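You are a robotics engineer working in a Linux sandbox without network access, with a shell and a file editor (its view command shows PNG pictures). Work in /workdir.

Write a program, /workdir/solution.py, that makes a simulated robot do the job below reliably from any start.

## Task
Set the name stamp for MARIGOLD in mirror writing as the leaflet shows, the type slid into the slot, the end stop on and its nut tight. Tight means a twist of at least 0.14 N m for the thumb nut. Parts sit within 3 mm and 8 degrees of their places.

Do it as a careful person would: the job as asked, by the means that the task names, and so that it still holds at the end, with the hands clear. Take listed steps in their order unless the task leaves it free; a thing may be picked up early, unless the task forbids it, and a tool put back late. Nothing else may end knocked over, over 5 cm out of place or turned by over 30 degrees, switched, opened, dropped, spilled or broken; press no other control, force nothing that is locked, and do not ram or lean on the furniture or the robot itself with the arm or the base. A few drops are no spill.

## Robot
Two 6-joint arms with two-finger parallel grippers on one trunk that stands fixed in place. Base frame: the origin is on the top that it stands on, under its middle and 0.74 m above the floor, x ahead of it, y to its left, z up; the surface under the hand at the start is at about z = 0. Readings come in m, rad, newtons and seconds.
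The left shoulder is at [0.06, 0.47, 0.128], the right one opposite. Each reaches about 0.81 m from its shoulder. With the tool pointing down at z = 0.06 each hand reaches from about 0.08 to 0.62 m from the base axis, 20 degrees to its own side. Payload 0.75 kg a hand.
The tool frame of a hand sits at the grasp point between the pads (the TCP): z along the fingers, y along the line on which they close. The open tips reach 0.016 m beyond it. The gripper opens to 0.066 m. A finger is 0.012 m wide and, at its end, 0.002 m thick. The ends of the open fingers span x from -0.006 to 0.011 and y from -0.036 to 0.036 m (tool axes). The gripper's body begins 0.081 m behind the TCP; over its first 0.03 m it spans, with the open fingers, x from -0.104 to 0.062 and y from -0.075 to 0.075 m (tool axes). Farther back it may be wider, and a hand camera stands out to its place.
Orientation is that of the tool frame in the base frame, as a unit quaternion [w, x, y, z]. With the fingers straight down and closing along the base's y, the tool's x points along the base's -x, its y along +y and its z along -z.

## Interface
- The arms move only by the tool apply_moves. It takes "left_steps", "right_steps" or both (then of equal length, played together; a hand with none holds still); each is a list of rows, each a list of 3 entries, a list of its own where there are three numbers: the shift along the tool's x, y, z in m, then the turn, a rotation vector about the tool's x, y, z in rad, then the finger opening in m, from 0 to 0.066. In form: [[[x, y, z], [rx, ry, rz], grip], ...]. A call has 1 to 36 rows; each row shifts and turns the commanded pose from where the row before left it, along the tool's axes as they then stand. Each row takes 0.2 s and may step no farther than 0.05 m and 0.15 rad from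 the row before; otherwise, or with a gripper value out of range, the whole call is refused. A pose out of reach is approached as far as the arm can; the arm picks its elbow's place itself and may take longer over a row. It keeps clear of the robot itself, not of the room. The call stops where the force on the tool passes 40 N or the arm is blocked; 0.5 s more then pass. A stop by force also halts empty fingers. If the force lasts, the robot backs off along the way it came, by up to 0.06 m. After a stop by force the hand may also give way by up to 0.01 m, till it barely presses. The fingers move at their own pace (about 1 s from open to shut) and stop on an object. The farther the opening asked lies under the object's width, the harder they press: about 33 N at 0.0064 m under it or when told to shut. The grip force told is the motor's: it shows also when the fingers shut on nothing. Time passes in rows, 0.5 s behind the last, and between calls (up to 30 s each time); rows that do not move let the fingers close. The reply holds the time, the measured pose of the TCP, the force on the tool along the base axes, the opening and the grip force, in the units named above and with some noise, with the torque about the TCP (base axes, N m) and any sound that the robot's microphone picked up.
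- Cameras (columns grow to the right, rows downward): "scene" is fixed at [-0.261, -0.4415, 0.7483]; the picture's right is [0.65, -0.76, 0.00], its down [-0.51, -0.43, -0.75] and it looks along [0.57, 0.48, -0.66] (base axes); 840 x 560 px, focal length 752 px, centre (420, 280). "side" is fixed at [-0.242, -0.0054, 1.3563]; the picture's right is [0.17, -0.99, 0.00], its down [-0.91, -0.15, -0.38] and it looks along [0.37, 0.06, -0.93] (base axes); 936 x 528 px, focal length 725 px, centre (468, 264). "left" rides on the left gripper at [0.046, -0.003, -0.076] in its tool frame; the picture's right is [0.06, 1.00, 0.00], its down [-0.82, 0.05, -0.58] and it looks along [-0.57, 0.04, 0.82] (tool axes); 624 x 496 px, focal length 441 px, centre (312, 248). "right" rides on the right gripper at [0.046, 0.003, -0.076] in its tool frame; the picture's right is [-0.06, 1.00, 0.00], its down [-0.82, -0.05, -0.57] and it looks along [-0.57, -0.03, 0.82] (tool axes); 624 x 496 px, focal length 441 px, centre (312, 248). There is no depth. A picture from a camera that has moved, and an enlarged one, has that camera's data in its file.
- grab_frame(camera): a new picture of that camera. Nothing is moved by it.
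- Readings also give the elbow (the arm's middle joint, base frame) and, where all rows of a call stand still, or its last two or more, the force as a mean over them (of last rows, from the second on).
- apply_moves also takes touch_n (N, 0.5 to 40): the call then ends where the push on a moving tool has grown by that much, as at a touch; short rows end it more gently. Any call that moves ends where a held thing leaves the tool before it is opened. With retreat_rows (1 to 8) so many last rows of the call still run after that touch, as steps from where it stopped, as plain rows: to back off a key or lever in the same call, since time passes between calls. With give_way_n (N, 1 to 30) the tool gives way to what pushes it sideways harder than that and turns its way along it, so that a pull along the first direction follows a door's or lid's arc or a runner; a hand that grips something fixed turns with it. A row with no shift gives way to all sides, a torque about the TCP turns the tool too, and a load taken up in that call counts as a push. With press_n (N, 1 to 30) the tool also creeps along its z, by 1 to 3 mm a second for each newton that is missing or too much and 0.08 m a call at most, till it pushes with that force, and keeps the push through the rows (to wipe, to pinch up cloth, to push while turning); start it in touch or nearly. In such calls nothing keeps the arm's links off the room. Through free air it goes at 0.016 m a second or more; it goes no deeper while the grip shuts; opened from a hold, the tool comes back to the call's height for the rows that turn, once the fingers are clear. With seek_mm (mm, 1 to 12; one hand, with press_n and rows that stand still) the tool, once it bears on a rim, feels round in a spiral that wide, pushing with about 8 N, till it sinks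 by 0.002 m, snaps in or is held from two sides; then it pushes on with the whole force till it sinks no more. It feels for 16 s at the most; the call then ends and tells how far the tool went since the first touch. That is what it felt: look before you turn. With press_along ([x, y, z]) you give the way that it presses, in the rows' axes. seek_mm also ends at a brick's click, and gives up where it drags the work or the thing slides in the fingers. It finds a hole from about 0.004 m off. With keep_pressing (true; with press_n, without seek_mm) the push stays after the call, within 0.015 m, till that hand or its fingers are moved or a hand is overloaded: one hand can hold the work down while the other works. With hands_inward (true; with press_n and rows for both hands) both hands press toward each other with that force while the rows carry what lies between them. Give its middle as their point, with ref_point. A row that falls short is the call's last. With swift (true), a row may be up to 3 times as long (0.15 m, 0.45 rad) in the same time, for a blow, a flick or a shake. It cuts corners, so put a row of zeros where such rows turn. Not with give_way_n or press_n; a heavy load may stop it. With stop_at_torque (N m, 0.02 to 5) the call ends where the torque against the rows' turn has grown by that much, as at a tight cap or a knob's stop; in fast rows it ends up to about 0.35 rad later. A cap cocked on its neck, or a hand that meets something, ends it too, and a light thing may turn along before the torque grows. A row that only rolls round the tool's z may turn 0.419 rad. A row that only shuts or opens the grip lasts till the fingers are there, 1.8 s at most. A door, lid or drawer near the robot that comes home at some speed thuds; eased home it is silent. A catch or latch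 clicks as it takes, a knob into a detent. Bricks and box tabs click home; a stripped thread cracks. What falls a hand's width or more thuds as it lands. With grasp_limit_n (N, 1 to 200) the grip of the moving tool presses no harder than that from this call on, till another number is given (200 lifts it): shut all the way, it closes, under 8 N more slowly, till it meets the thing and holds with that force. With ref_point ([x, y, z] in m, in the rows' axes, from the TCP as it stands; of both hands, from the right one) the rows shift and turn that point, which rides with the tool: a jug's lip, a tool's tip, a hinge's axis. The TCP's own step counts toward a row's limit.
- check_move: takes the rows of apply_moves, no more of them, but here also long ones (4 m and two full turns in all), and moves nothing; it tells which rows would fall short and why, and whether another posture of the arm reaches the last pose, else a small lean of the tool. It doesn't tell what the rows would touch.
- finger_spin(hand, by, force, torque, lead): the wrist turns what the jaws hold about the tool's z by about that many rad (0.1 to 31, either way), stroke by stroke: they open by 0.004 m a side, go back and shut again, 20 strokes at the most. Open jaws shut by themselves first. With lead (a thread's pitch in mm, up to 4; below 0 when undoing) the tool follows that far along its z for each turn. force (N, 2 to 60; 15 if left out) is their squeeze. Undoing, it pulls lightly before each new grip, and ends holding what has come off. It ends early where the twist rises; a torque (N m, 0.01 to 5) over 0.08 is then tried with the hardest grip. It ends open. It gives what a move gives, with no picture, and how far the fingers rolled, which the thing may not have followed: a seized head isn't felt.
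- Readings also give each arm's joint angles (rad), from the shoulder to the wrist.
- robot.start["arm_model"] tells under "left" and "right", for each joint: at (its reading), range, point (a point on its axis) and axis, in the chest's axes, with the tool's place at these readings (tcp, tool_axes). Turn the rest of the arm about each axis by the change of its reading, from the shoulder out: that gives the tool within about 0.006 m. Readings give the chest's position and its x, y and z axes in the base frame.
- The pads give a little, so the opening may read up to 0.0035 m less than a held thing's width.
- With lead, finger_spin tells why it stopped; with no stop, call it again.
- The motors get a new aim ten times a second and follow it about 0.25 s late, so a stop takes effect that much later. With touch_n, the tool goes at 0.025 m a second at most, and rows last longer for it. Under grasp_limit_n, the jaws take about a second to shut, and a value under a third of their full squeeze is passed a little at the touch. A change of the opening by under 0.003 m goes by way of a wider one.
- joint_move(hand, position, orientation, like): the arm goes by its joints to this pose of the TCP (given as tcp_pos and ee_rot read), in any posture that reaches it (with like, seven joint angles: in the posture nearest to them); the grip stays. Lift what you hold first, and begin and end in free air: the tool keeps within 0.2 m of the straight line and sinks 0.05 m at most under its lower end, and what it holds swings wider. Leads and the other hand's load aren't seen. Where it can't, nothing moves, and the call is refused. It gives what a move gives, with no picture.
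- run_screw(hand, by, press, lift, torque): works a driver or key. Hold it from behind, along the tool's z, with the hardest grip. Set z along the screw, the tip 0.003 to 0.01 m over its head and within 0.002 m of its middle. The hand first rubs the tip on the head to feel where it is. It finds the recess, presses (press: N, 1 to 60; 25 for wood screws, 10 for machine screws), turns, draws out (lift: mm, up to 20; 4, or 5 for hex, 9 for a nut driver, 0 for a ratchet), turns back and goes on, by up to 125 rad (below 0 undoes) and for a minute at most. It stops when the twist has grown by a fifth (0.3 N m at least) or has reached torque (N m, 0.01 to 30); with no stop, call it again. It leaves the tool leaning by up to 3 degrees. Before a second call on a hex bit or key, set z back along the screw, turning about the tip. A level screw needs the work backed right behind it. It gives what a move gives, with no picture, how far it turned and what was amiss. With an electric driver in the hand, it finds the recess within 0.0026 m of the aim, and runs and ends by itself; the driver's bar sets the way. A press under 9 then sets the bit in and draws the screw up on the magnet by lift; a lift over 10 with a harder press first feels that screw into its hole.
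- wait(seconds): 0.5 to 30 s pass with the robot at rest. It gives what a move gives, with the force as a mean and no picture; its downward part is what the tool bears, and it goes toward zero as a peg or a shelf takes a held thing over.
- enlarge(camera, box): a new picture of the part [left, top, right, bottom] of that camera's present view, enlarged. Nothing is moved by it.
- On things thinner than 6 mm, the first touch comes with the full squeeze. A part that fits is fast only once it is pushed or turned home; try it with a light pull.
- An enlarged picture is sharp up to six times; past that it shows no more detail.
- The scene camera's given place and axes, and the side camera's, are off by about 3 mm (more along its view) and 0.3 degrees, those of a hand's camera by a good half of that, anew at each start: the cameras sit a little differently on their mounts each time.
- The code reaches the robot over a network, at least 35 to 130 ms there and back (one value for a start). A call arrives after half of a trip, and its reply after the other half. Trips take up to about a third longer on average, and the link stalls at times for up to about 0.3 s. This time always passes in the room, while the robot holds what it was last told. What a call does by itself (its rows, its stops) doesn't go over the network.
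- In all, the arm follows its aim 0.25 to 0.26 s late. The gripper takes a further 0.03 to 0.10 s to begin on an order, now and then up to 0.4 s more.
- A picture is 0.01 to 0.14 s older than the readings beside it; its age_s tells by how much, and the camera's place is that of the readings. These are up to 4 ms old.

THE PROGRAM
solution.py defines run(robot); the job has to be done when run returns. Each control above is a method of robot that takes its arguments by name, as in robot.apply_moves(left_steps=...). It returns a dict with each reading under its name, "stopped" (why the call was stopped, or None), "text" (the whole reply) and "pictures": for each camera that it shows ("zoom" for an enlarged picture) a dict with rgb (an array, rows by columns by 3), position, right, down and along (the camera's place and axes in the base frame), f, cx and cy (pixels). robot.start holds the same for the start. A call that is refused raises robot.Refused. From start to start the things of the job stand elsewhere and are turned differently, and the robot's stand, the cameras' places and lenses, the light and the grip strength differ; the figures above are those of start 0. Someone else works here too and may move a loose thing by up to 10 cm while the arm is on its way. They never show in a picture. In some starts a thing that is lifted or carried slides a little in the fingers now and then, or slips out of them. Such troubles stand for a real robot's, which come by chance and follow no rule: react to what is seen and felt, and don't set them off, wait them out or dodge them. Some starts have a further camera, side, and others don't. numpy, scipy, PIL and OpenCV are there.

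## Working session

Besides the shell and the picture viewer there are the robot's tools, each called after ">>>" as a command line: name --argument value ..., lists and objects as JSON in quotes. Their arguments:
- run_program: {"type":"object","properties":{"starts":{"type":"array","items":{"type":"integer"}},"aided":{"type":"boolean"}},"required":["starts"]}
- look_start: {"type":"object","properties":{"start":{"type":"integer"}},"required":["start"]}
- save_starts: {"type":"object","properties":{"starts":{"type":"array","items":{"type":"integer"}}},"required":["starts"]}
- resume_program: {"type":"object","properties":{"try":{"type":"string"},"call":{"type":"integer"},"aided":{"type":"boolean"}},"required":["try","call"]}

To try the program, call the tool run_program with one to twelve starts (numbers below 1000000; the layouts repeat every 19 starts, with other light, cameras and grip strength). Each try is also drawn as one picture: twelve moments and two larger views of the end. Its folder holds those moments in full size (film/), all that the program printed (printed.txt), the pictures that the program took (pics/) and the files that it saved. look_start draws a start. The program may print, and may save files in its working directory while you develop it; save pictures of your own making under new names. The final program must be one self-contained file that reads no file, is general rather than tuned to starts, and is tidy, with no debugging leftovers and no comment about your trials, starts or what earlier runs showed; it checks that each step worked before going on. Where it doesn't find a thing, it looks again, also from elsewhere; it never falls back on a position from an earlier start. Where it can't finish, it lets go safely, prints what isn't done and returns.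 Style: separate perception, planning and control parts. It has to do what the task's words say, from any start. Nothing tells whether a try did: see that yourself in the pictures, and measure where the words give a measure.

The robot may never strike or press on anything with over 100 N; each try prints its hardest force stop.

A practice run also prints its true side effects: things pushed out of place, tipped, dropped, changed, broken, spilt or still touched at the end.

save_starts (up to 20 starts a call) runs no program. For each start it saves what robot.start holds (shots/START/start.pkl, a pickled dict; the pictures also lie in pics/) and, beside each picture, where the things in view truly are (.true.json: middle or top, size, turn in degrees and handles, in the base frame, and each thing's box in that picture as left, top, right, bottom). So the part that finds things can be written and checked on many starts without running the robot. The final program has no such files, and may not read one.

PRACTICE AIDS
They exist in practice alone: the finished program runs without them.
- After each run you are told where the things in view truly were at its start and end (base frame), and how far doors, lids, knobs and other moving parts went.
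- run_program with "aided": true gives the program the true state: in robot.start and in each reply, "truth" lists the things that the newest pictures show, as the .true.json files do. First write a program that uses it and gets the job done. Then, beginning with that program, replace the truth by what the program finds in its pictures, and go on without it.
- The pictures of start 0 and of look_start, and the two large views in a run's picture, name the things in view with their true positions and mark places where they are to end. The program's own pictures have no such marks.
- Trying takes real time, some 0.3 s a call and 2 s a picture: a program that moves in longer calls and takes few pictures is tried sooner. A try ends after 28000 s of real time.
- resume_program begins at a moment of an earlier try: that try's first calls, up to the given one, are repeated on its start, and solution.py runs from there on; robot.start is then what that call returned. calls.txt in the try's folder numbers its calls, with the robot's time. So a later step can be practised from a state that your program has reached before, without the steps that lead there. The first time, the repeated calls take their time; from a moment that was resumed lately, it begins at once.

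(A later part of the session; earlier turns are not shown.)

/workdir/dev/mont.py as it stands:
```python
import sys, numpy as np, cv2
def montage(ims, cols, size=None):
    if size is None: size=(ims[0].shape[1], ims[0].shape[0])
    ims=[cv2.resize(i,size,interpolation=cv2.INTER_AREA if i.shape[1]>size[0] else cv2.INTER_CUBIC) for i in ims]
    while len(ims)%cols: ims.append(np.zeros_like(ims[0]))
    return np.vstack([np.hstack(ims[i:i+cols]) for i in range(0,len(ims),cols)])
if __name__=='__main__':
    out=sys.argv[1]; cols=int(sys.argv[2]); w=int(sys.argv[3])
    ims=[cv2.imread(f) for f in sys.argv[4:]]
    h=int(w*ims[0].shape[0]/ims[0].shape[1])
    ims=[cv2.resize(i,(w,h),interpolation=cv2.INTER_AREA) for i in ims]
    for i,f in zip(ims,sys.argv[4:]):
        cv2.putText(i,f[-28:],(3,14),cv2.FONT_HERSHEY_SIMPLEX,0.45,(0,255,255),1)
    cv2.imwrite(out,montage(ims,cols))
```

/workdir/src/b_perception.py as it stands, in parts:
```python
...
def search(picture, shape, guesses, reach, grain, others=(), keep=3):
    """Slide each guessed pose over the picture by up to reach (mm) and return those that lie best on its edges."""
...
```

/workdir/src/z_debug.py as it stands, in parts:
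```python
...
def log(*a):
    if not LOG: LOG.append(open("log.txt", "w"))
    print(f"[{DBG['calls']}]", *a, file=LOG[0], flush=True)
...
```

View /workdir/tmp/a.png

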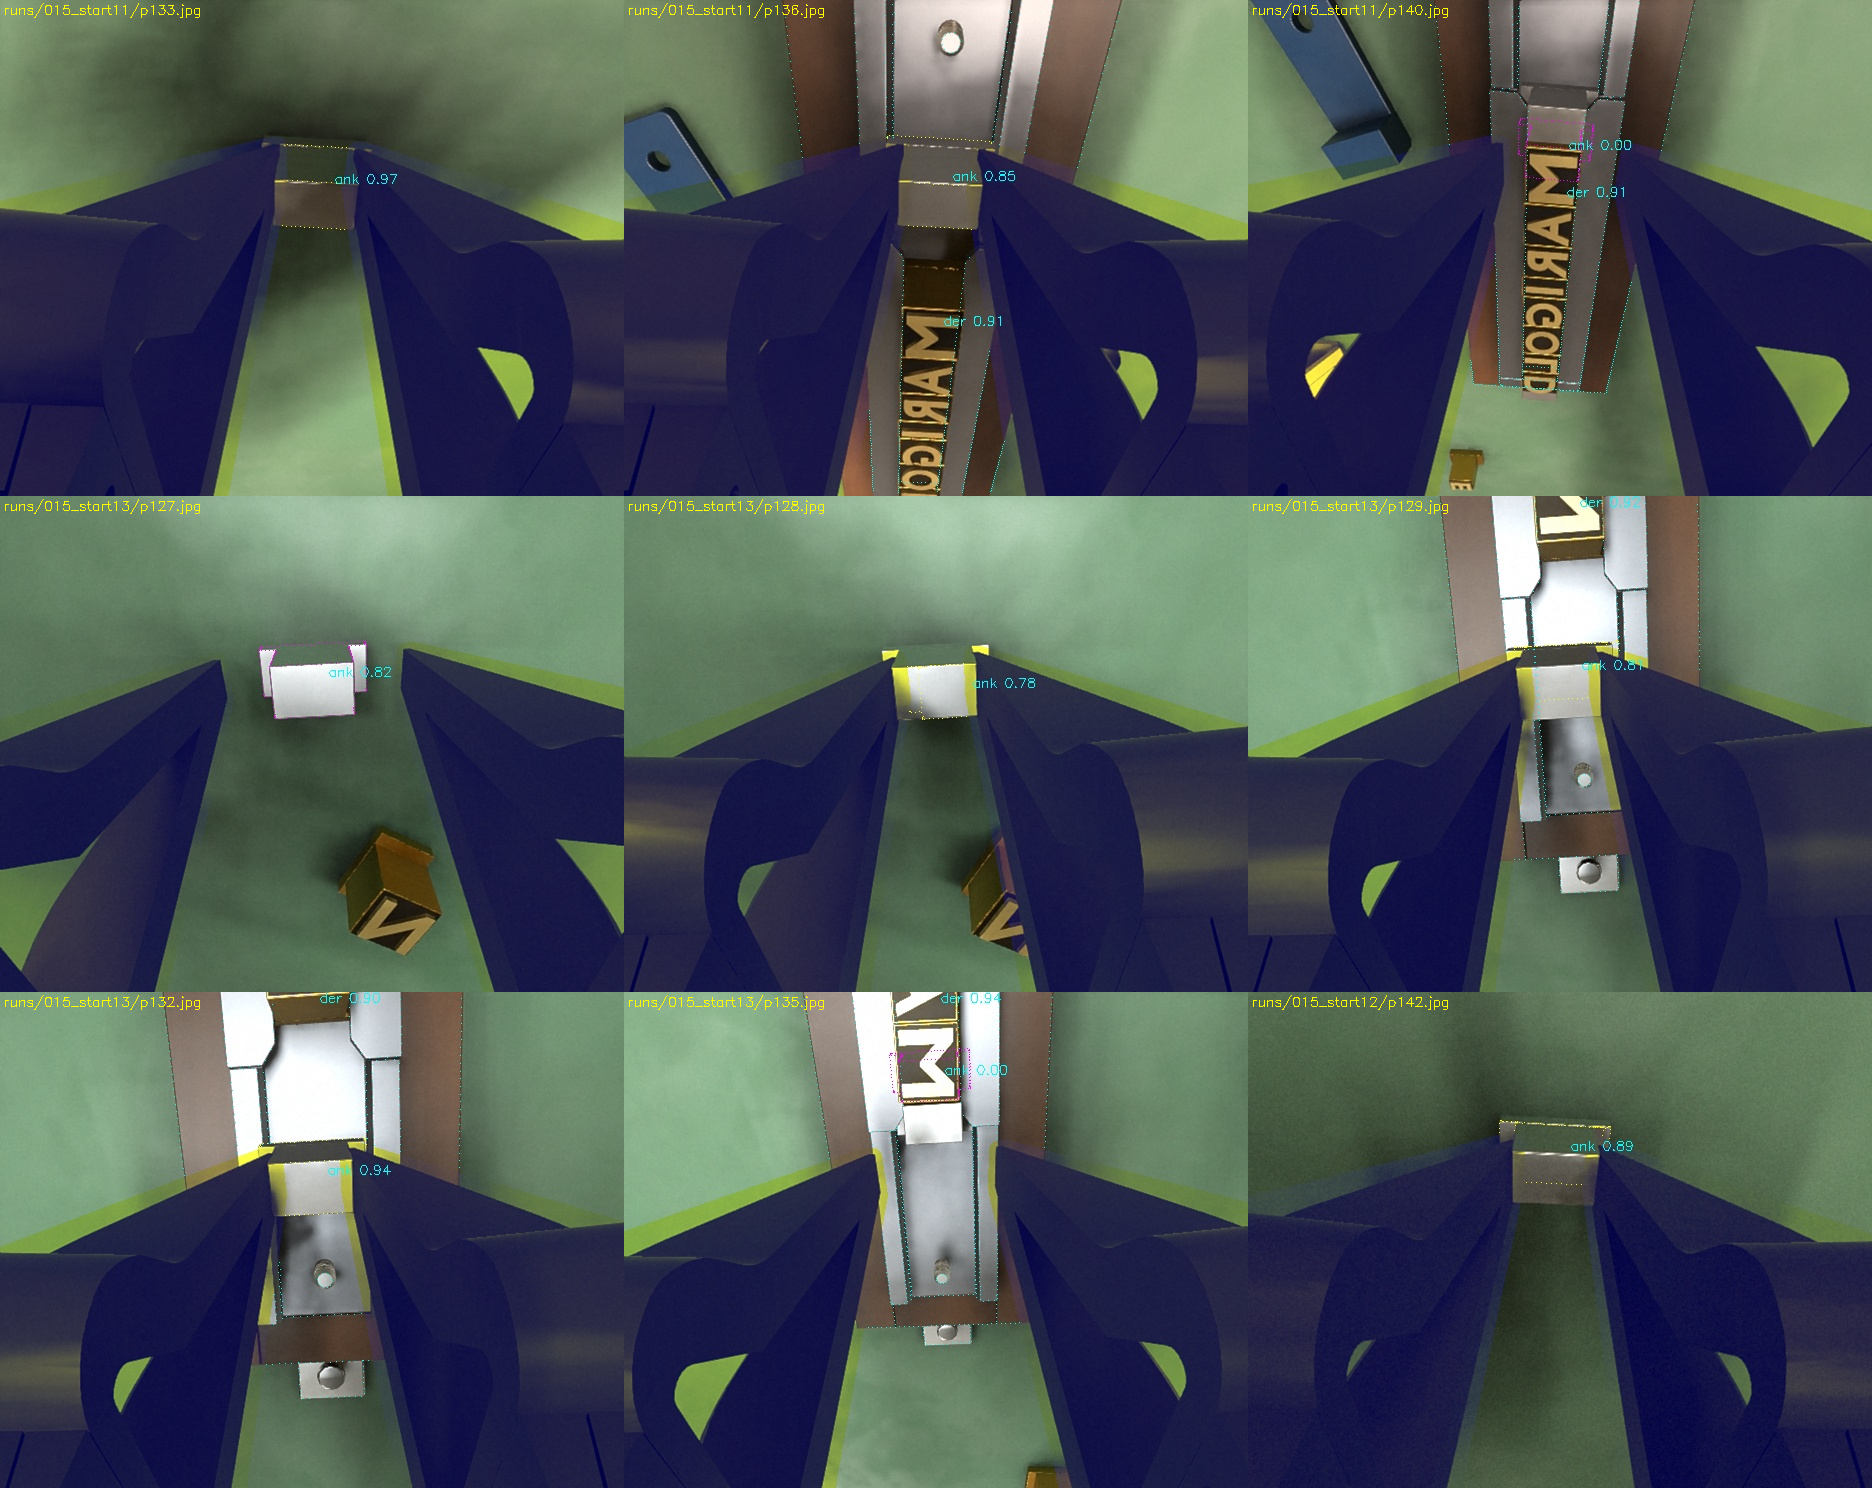

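```bash
cd /workdir && python3 - <<'EOF'
import re,glob,numpy as np
for f in sorted(glob.glob('runs/015_*/log.txt')):
    name=None; first=False
    for l in open(f):
        m=re.search(r'take (letter \w|blank|end stop|thumb nut) at',l)
        if m: name=m[1]; first=True
        m=re.search(r'load (p\d+) (\S+) (\S+) \[(.*?)\] \[(.*?)\]',l)
        if m:
            d=np.array(m[4].split()+m[5].split(),float)
            if name!='blank' and (abs(d[[0,2]]).max()>1.3 or abs(d[3:]).max()>2.5): print(f[9:16],name,'first' if first else '',m[1],m[2],m[3],d)
            first=False
EOF
echo; grep -n "STEP put_stop" -A400 runs/015_start0/log.txt | grep -v "holder_in\|glide by\|  holder p" | cut -c1-170 | head -40; echo; grep -n "STEP tighten" -A400 runs/015_start7/log.txt | grep -v "holder_in\|  holder p" | cut -c1-170 | head -48
```

```text
start0/ letter D first p043 0.94 0.47 [-1.5  1.4  1.8 -0.3 -0.1  0.1]
start0/ letter L first p052 0.94 0.32 [-2.9  0.5  3.3  0.3 -1.6 -0.3]
start0/ letter O  p065 0.95 0.51 [-1.4 -0.2  0.8  0.5 -0.2  0.5]
start0/ letter I first p079 0.98 0.35 [-0.7 -0.  -1.5  0.2 -0.2 -0. ]
start0/ letter R  p090 0.85 0.50 [-1.4 -0.1  1.   0.2 -3.6  0. ]
start0/ letter M  p111 0.85 0.70 [ 2.2 -0.9  6.9  2.4 -0.6 -0.3]
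start0/ end stop first p130 0.82 0.80 [-0.7  1.3 -2.8 -0.3 -0.2 -0.5]
start1/ letter L  p097 0.87 0.51 [-1.5  0.4  1.4 -0.9 -2.4 -0.1]
start1/ letter O first p102 0.86 0.58 [ 0.2 -0.  -2.5  0.2  0.4  0.1]
start1/ letter R first p138 0.78 0.52 [-1.   0.4 -1.8 -0.5 -2.3  0.3]
start1/ end stop first p181 0.80 0.79 [ 0.1  0.6 -1.9  0.2  0.3  0.5]
start1/ end stop  p188 0.74 0.79 [-1.3  0.3  1.5  0.5 -0.8  0.6]
start12 letter L  p052 0.86 0.60 [ 0.4  0.  -2.4  0.2 -4.4  0.4]
start12 letter L  p056 0.83 0.61 [-0.4  0.1  1.6 -0.5  3.6 -0.2]
start12 letter L  p057 0.83 0.60 [ 0.2  0.1 -1.6  0.  -4.1  0.2]
start12 letter L  p060 0.81 0.63 [ 0.5 -0.2  2.5  0.7 -2.   0.8]
start12 letter L  p061 0.72 0.78 [ 4.9 -0.8  1.2  2.7 -2.2  0.2]
start12 letter I first p090 0.92 0.57 [-0.1 -0.4 -1.4 -0.  -0.2  0. ]
start12 letter R first p105 0.88 0.60 [-0.1  0.3 -2.9  0.1 -1.6  0.7]
start13 letter O  p076 0.89 0.57 [-1.9 -0.6  0.1  0.7 -2.4 -1. ]
start7/ letter D first p042 0.83 0.57 [-1.5  0.2  0.5 -0.9 -0.1  0.5]
start7/ letter D  p044 0.93 0.61 [-1.  -0.1  3.7  0.3  0.1  0.1]
start7/ letter O first p068 0.92 0.58 [ 0.4 -0.3 -1.4 -0.2  0.3 -0. ]
start7/ letter G first p082 0.93 0.52 [-0.5 -0.3 -1.6 -0.  -0.2 -0.1]
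start7/ letter I first p097 0.88 0.58 [ 0.2 -2.9  2.5  0.2 -0.1  0.2]
start7/ letter I  p098 0.90 0.62 [-0.1  0.3  2.7 -0.8 -1.1 -0.2]
start7/ end stop  p172 0.82 0.79 [ 0.5  0.2 -2.2 -0.2 -1.7 -0.5]
start7/ end stop  p173 0.86 0.78 [-1.3 -0.2  1.6  0.3 -0.7 -0. ]
start7/ thumb nut  p183 0.96 0.59 [-1.  -0.   1.4 -0.1 -0.6 -0. ]
start7/ thumb nut  p196 0.85 0.63 [-0.5 -0.  -0.5 -0.  -4.2  0. ]
start7/ thumb nut  p198 0.92 0.63 [-0.6  0.1  0.1  0.1  2.6  0. ]
start7/ thumb nut  p201 0.89 0.61 [ -0.7   0.   -2.2  -0.1 -11.1  -0. ]

324:[358] STEP put_stop
325-[358]   take end stop at [104.7  59.8   0.1] 134 right tilt 0 x [-1.  0.]  open 50 cost 0.0 goal [83.1  0. ]
326-[360]       take p127 end stop 0.91 1.00 [-0.7 -0.   1.6] [0.1 0.1 0. ]
328-[362]       grip p128 end stop 0.84 1.00 [ 0.1 -0.   1.7] [ 0.   0.1 -0.1]
330-[364]       grip p129 end stop 0.86 1.00 [ 0.1 -0.2 -0.9] [-0.1 -0.1  0.1]
331-[366]       load p130 0.82 0.80 [-0.7  1.3 -2.8] [-0.3 -0.2 -0.5] op 25.2
333-[368] STOPPED apply_moves stopped in row 15 (right hand): the held thing left the tool; the commanded pose is now the measured one
334-[369] MISHAP in send stopped in row 15 (right hand): the held thing left the tool; the commanded pose is now the measured one
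335-[369]   RECOVER
338-[372]   inspect right [206.5  42.6] p131
340-[374]   inspect right [206.5  42.6] p132
342-[376]   inspect right [206.5  42.6] p133
344-[380]   inspect left [430  90] p134
346-[382]   inspect left [380 270] p135
348-[384]   inspect left [230 260] p136
349-[386]   inspect left [100 230] p137
351-[388]   inspect left [110  70] p138
353-[390]   inspect left [240  80] p139
354-[390]   take end stop at [154.   42.1  -0. ] 89 right tilt 0 x [-1.  0.]  open 50 cost 0.0 goal [83.1  0. ]
355-[393]       take p140 end stop 0.66 1.00 [2.7 2.2 3. ] [0.1 0.2 2.7]
356-[393]   take FAILED
358-[395]   inspect right [154.   42.1] p141
360-[397]   inspect right [154.   42.1] p142
362-[399]   inspect right [154.   42.1] p143
364-[403]   inspect left [430  90] p144
366-[405]   inspect left [380 270] p145
368-[407]   inspect left [230 260] p146
369-[409]   inspect left [100 230] p147
371-[411]   inspect left [110  70] p148
373-[413]   inspect left [240  80] p149
375-[416]   inspect right [430 -90] p150
376-[418]   inspect right [ 380 -270] p151
377-[420]   inspect right [ 230 -260] p152
378-[422]   inspect right [ 100 -230] p153
380-[424]   inspect right [110 -70] p154
382-[426]   inspect right [240 -80] p155

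464:[510] STEP tighten_nut
465-[510]   take thumb nut at [ 365.9 -102.3   -0. ] 0 right tilt 0 x [-0.8 -0.6]  open 44 cost 0.0 goal [0. 0.]
466-[512]       take p179 thumb nut 0.89 1.00 [-0.1  0.8  0.2] [0. 0. 0.]
467-[513]       glide by grip err [-0.6  0.   3.3] [ 0.4 -0.2  0.3] F [-0.1  1.4  3. ]
468-[514]       grip p180 thumb nut 0.89 1.00 [ 0.3 -0.3  0. ] [-0.1  0.   0. ]
469-[515]       glide by grip err [-0.1 -1.2  2. ] [ 0.3 -0.1  0.1] F [0.6 0.3 3.2]
470-[516]       grip p181 thumb nut 0.87 1.00 [-0.1  1.   0.7] [-0.1  0.1 -0. ]
471-[518]       settle by grip from [-0.1 -0.1  2.6] [ 0.2 -0.   0.1] n=2 to [-0.3  0.9 -0.1] [ 0.6 -0.4  0.3]
472-[520]       load p182 0.90 0.57 [ 0.3 -0.9 -0.1] [ 0.   0.4 -0. ] op 18.7
473-[521]       glide by rise err [-0.8 -0.9  1.9] [-0.   0.   0.1] F [ 0.9  0.5 -4.4]
474-[523]       load p183 0.96 0.59 [-1.  -0.   1.4] [-0.1 -0.6 -0. ] op 18.7
476-[524]       glide by lower_into err [-0.8 -0.8  1.9] [ 0.2 -0.5  0.4] F [0.  1.8 2.5]
477-[525]       load p184 0.93 0.59 [-0.1  0.   0.2] [ 0.  -0.1  0. ] op 18.7
479-[526]       glide by lower_into err [-1.4 -1.4 -2.1] [-0.3 -0.3  0.4] F [ 4.8  6.4 -1. ]
480-[527]       load p185 0.92 0.59 [-0.1  0.   0.1] [-0.  -0.1 -0. ] op 18.7
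482-[527]     lowered [-1.5  1.3 -0. ] [-0.4  0.2 -0.5]
483-[528]       glide by start_nut err [-1.  -0.8 -1.6] [-0.2 -0.1  0.5] F [3.3 4.9 0.1]
484-[529]       roll 5.68 twist 0.01 op 18.5 grip 32.9
485-[530]       glide by start_nut err [-0.  -0.7  3.1] [ 0.2 -0.2  0.1] F [ -1.4  -2.1 -14.1]
486-[531]       glide by rise err [-0.  -0.7  4.5] [ 0.3 -0.3  0. ] F [  0.1   1.3 -14.4]
487-[534]       load p186 0.96 0.62 [-1.1  0.2  1.3] [-0.5 -0.8 -0. ] op 18.7
489-[535]       glide by lower_into err [-1.1 -0.2 -0.9] [ 0.6 -0.4  0.3] F [ 0.  -1.5 13.5]
490-[536]       load p187 0.91 0.62 [-0.7 -0.1  0.4] [-0.1 -1.1 -0. ] op 18.5
492-[537]       glide by lower_into err [-0.2 -0.1 -7.6] [0.1 0.  0.1] F [0.4 0.9 8.4]
493-[538]       load p188 0.93 0.62 [-0.2  0.  -0.1] [-0.1 -1.4 -0. ] op 18.7
495-[539]       glide by rise err [-0.6 -2.  -0.9] [-0.  -0.   0.1] F [ 1.5  0.9 -4.3]
496-[540]       load p189 0.98 0.62 [ 0.2  0.  -0.3] [-0.4  0.2 -0. ] op 18.7
498-[541]       glide by lower_into err [-1.2 -0.7 -0.8] [ 0.2 -0.2 -0. ] F [ 0.1  0.6 10. ]
499-[542]       load p190 0.92 0.62 [-1.1 -0.   0.1] [-0.1 -1.1  0. ] op 18.7
501-[543]       glide by lower_into err [-0.3 -0.3 -7.8] [ 0.  -0.   0.1] F [-0.1 -0.1  7.8]
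502-[544]       load p191 0.91 0.64 [-0.1  0.  -0.2] [ 0. -1.  0.] op 18.7
504-[545]       glide by rise err [-0.3 -1.5  0.1] [ 0.1 -0.1  0.1] F [ 0.2  1.  -5.3]
505-[546]       load p192 0.95 0.64 [ 0.2  0.  -0.2] [-0.5  0.5 -0.1] op 18.7
507-[547]       glide by lower_into err [-0.8 -1.1 -1.3] [ 0.3 -0.1 -0.2] F [-0.2  0.4 11.9]
508-[548]       load p193 0.88 0.63 [-1.1 -0.1  0.1] [ 0.3 -0.8  0. ] op 18.7
510-[549]       glide by lower_into err [-0.5 -0.  -0.6] [ 0.5 -0.3 -0.1] F [-0.6 -1.8 11.4]
511-[550]       load p194 0.89 0.62 [-0.   0.  -0.2] [0.4 0.5 0. ] op 18.5
513-[550]     lowered [ 0.1  0.2 -1.6] [-0.4  0.1 -0. ]
514-[551]       glide by start_nut err [-0.7 -0.1 -2.4] [-0.2 -0.3  0.2] F [-4.7 -8.6 10.7]
515-[552]       roll 5.68 twist 0.03 op 18.5 grip 33.1
516-[553]       glide by start_nut err [ 0.4 -0.2  2.7] [ 0.4 -0.4  0.2] F [ -1.3  -1.8 -12.4]
517-[554]       glide by rise err [-0.3 -0.3  4.6] [ 0.5 -0.5  0.1] F [  0.1   1.7 -13.9]
518-[557]       load p195 0.98 0.63 [1.3 0.  0.2] [-0.6 -0.  -0.1] op 18.7
520-[558]       glide by lower_into err [-2.5 -2.6 -1.2] [-0.1  0.3  0.4] F [1.2 1.9 8.6]
521-[559]       load p196 0.85 0.63 [-0.5 -0.  -0.5] [-0.  -4.2  0. ] op 18.7
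523-[564]       settle by lower_into from [-2.2 -2.3 -2.7] [ 2.7 -2.8  0.3] n=5 to [-2.4 -1.8 -3.2] [ 2.8 -2.2 -0.6]
524-[565]       load p197 0.89 0.64 [-0.  -0.  -0.2] [-0.  -0.5 -0. ] op 18.7
526-[570]       settle by lower_into from [-2.4 -1.9 -3.4] [ 3.2 -2.6 -0.7] n=5 to [-0.8 -0.7 -2.3] [ 3.3 -2.2 -0.7]
```

```bash
cd /workdir && python3 dev/mont.py tmp/a.png 4 468 runs/015_start7/p{183,184,185,186,187,188,189,191,193,194,195,201}.jpg; grep -n "STEP tighten" -A400 runs/015_start7/log.txt | grep "holder_in" | cut -c1-170 | head -24;  grep -n "STEP tighten" -A400 runs/015_start1/log.txt | grep -v "  holder p" | cut -c1-150 | sed -n 12,60p
```

```text
475-[523]       holder_in p183 holder 0.88 0.28 [-0.5  0.4  0.6] [-0.2 -0.4  0.2]
478-[525]       holder_in p184 holder 0.89 0.26 [-0.2  0.7  0.7] [-0.3 -0.7  0.2]
481-[527]       holder_in p185 holder 0.88 0.25 [-0.4  0.6  0.7] [-0.3 -0.7  0.3]
488-[534]       holder_in p186 holder 0.55 0.28 [-0.9  0.1 -0.4] [-0.3 -0.9  0.3]
491-[536]       holder_in p187 holder 0.62 0.25 [ 0.  -0.1 -0. ] [-0.3 -0.8  0.1]
494-[538]       holder_in p188 holder 0.62 0.27 [-0.3  0.4  0.5] [-0.3 -1.   0.2]
497-[540]       holder_in p189 holder 0.60 0.29 [0.1 0.5 0.6] [-0.5 -1.2  0.2]
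500-[542]       holder_in p190 holder 0.63 0.25 [0. 0. 0.] [-0.4 -0.9  0.1]
503-[544]       holder_in p191 holder 0.60 0.28 [-0.4  0.2  0.2] [-0.3 -0.6  0.1]
506-[546]       holder_in p192 holder 0.55 0.28 [0.1 3.2 0.4] [-0.3 -1.4  0.1]
509-[548]       holder_in p193 holder 0.60 0.26 [-0.2  0.2  0.5] [-0.4 -1.4  0.3]
512-[550]       holder_in p194 holder 0.88 0.24 [ 0.1 -0.2  0.4] [-0.  -0.1  0.1]
519-[557]       holder_in p195 holder 0.60 0.30 [-0.5  1.   0.4] [-0.4 -1.2  0.2]
522-[559]       holder_in p196 holder 0.59 0.26 [0.  0.7 0.7] [-0.4 -1.4  0.2]
525-[565]       holder_in p197 holder 0.56 0.27 [0.2 0.3 0.6] [-0.4 -0.8  0.2]
528-[571]       holder_in p198 holder 0.57 0.27 [-0.2  0.  -0.1] [-0.1  0.   0. ]
532-[574]       holder_in p199 holder 0.57 0.26 [-0.3  0.1 -0.3] [-0.1  0.  -0. ]
535-[576]       holder_in p200 holder 0.57 0.31 [-0.1  0.9  0.6] [-0.4 -0.7  0.1]
538-[578]       holder_in p201 holder 0.58 0.27 [-0.5  0.8  1. ] [-0.4 -1.7  0.3]
541-[584]       holder_in p202 holder 0.55 0.27 [-0.9  0.  -0.1] [-0.2 -0.5  0.1]
544-[590]       holder_in p203 holder 0.56 0.26 [-0.1 -0.3  0.2] [-0.   0.  -0.1]
548-[597]       holder_in p204 holder 0.58 0.28 [-0.3 -0.1 -0.5] [-0.2 -0.4 -0.1]
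551-[599]       holder_in p205 holder 0.58 0.29 [-0.1  0.2 -0.2] [-0.1 -0.3 -0.1]
554-[601]       holder_in p206 holder 0.63 0.31 [0.  0.1 0.1] [-0.2 -0.3 -0.1]
531-[554]       holder_in p197 holder 0.90 0.48 [-0.6  0.9  0.1] [-0.2 -1.1  0.1]
532-[555]       glide by lower_into err [ 0.7  0.1 -1.3] [ 0.1  0.1 -0.1] F [  7.9 -16.2  -1.7]
533-[556]       load p198 0.87 0.62 [-0.1 -0.   0.2] [-0.2  0.4 -0. ] op 18.9
534-[556]       holder_in p198 holder 0.89 0.37 [-0.3  1.  -0.2] [-0.3 -1.1  0.1]
535-[561]       settle by lower_into from [ 1.   0.3 -2.1] [ 0.4 -0.1 -0.1] n=5 to [-0.6  0.2 -0.1] [0.4 0.4 0. ]
536-[562]       load p199 0.84 0.63 [ 0.  0. -0.] [0.2 0.3 0. ] op 18.9
537-[562]       holder_in p199 holder 0.90 0.34 [-0.2  0.9 -0.3] [-0.3 -1.1  0.1]
538-[563]       glide by lower_into err [ 0.4  0.1 -2.2] [0.1 0.1 0.2] F [-4.2  8.5  0.1]
539-[564]       load p200 0.88 0.59 [ 0.1  0.  -0. ] [-0. -0.  0.] op 18.6
540-[564]       holder_in p200 holder 0.79 0.37 [-0.7 -0.7 -0.5] [-0.2 -1.1  0. ]
541-[564]     lowered [0.  0.4 0.4] [ 0.1 -0.1 -0.1]
542-[565]       glide by start_nut err [-1.1  0.1 -4. ] [ 0.4  0.2 -0.1] F [ 1.6 -6.   9.1]
543-[566]       roll 5.68 twist 0.10 op 18.6 grip 31.2
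544-[567]       glide by start_nut err [ 0.1 -0.2  5.1] [-0.1 -0.   0.1] F [  4.   -7.4 -11.8]
545-[568]       glide by start_nut err [0.2 0.  0.1] [0.1 0.2 0.2] F [  6.3 -16.8  -1.3]
546-[571]       glide by release err [-0.6 -0.4 -1.3] [0.1 0.1 0.1] F [ 0.6 -0.8 -4.5]
547-[574]       holder_in p201 holder 0.85 0.74 [0.  1.4 0.2] [ 0.  -0.9 -0. ]
548-[574]       regrip_nut p201 thumb nut 0.77 1.00 [ 0.3 -0.2 -0.9] [0.2 0.1 0. ]
549-[575]       glide by regrip_nut err [ 0.5 -1.9 -0.1] [-0.3  0.1  0.3] F [-1.7  2.3  1.3]
550-[576]       holder_in p202 holder 0.79 0.49 [-0.5 -1.4 -0.1] [ 0.1 -1.3 -0.1]
551-[576]       regrip_nut p202 thumb nut 0.84 1.00 [ 0.5 -0.4 -0.7] [0.2 0.2 0. ]
552-[577]       settle by regrip_nut from [-0.1 -2.4 -1.2] [-0.3  0.1  0. ] n=1 to [ 0.2 -0.1  0.5] [ 0.2 -0.1 -0.1]
553-[578]     nut at 30.4 tips [-0.3 -1.4  4.8]
554-[579]       roll 5.69 twist 0.02 op 18.9 grip 30.8
555-[582]       holder_in p203 holder 0.83 0.46 [ 0.1 -0.9 -0.1] [-0.2 -1.   0. ]
556-[582]       regrip_nut p203 thumb nut 0.77 1.00 [ 0.5 -0.4 -1. ] [ 0.2 -0.1  0. ]
557-[584]       settle by regrip_nut from [ 1.9 -0.1  2.5] [-0.1  0.   0. ] n=2 to [ 0.2  1.  -1.3] [ 0.2  0.5 -0.2]
558-[585]     nut at 29.4 tips [-0.  -0.6  7.9]
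559-[586]       roll 5.70 twist 0.04 op 18.6 grip 30.7
560-[589]       holder_in p204 holder 0.83 0.53 [-0.5 -0.1 -0.5] [ 0.1 -1.  -0. ]
561-[589]       regrip_nut p204 thumb nut 0.81 1.00 [ 0.6  1.  -0.3] [0.2 0.1 0. ]
562-[591]       settle by regrip_nut from [-2.1 -0.4 -7.1] [ 0.2  0.4 -0. ] n=2 to [ 0.4 -0.4 -0. ] [-0.1 -0.1 -0. ]
563-[592]     nut at 29.0 tips [-0.1 -1.8  4.8]
564-[593]       roll 5.70 twist 0.04 op 18.9 grip 30.9
565-[596]       holder_in p205 holder 0.79 0.44 [-0.5 -0.9  0. ] [-0.1 -1.1 -0.1]
566-[596]       regrip_nut p205 thumb nut 0.77 1.00 [ 0.5 -0.4 -1.3] [0.3 0.1 0. ]
567-[598]       settle by regrip_nut from [ 1.7 -1.8  2.9] [-0.3 -0.4 -0. ] n=2 to [-0.2  0.9 -2.3] [ 0.3  0.1 -0.1]
568-[599]     nut at 27.8 tips [ 0.1 -1.5  8.4]
569-[600]       roll 5.70 twist 0.06 op 18.2 grip 30.7
570-[603]       holder_in p206 holder 0.80 0.51 [-0.3 -0.8  0. ] [-0.  -1.2 -0.1]
571-[603]       regrip_nut p206 thumb nut 0.84 1.00 [ 0.4 -0.4 -1. ] [0.1 0.1 0. ]
572-[607]       settle by regrip_nut from [ 0.7 -1.3 -4.2] [-0.2 -0.   0. ] n=4 to [-0.8 -0.7  0.5] [ 0.1  0.5 -0.3]
573-[608]     nut at 26.7 tips [-1.  -1.6  7.3]
574-[609]       roll 5.70 twist -0.01 op 18.6 grip 30.4
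575-[612]       holder_in p207 holder 0.81 0.52 [-0.1 -0.8 -0. ] [-0.1 -1.   0. ]
576-[612]       regrip_nut p207 thumb nut 0.80 1.00 [ 0.5 -0.3 -0.9] [0.2 0.1 0. ]
577-[614]       settle by regrip_nut from [-0.9  1.  -1.4] [ 0.4  0.4 -0. ] n=2 to [ 0.3  0.4 -1.4] [ 0.2  0.1 -0.1]
578-[615]     nut at 25.8 tips [-0.4 -0.9  6.5]
579-[616] STOPPED apply_moves stopped in row 15 (left hand): the torque grew by the amount asked; the commanded pose is now the measured one
```

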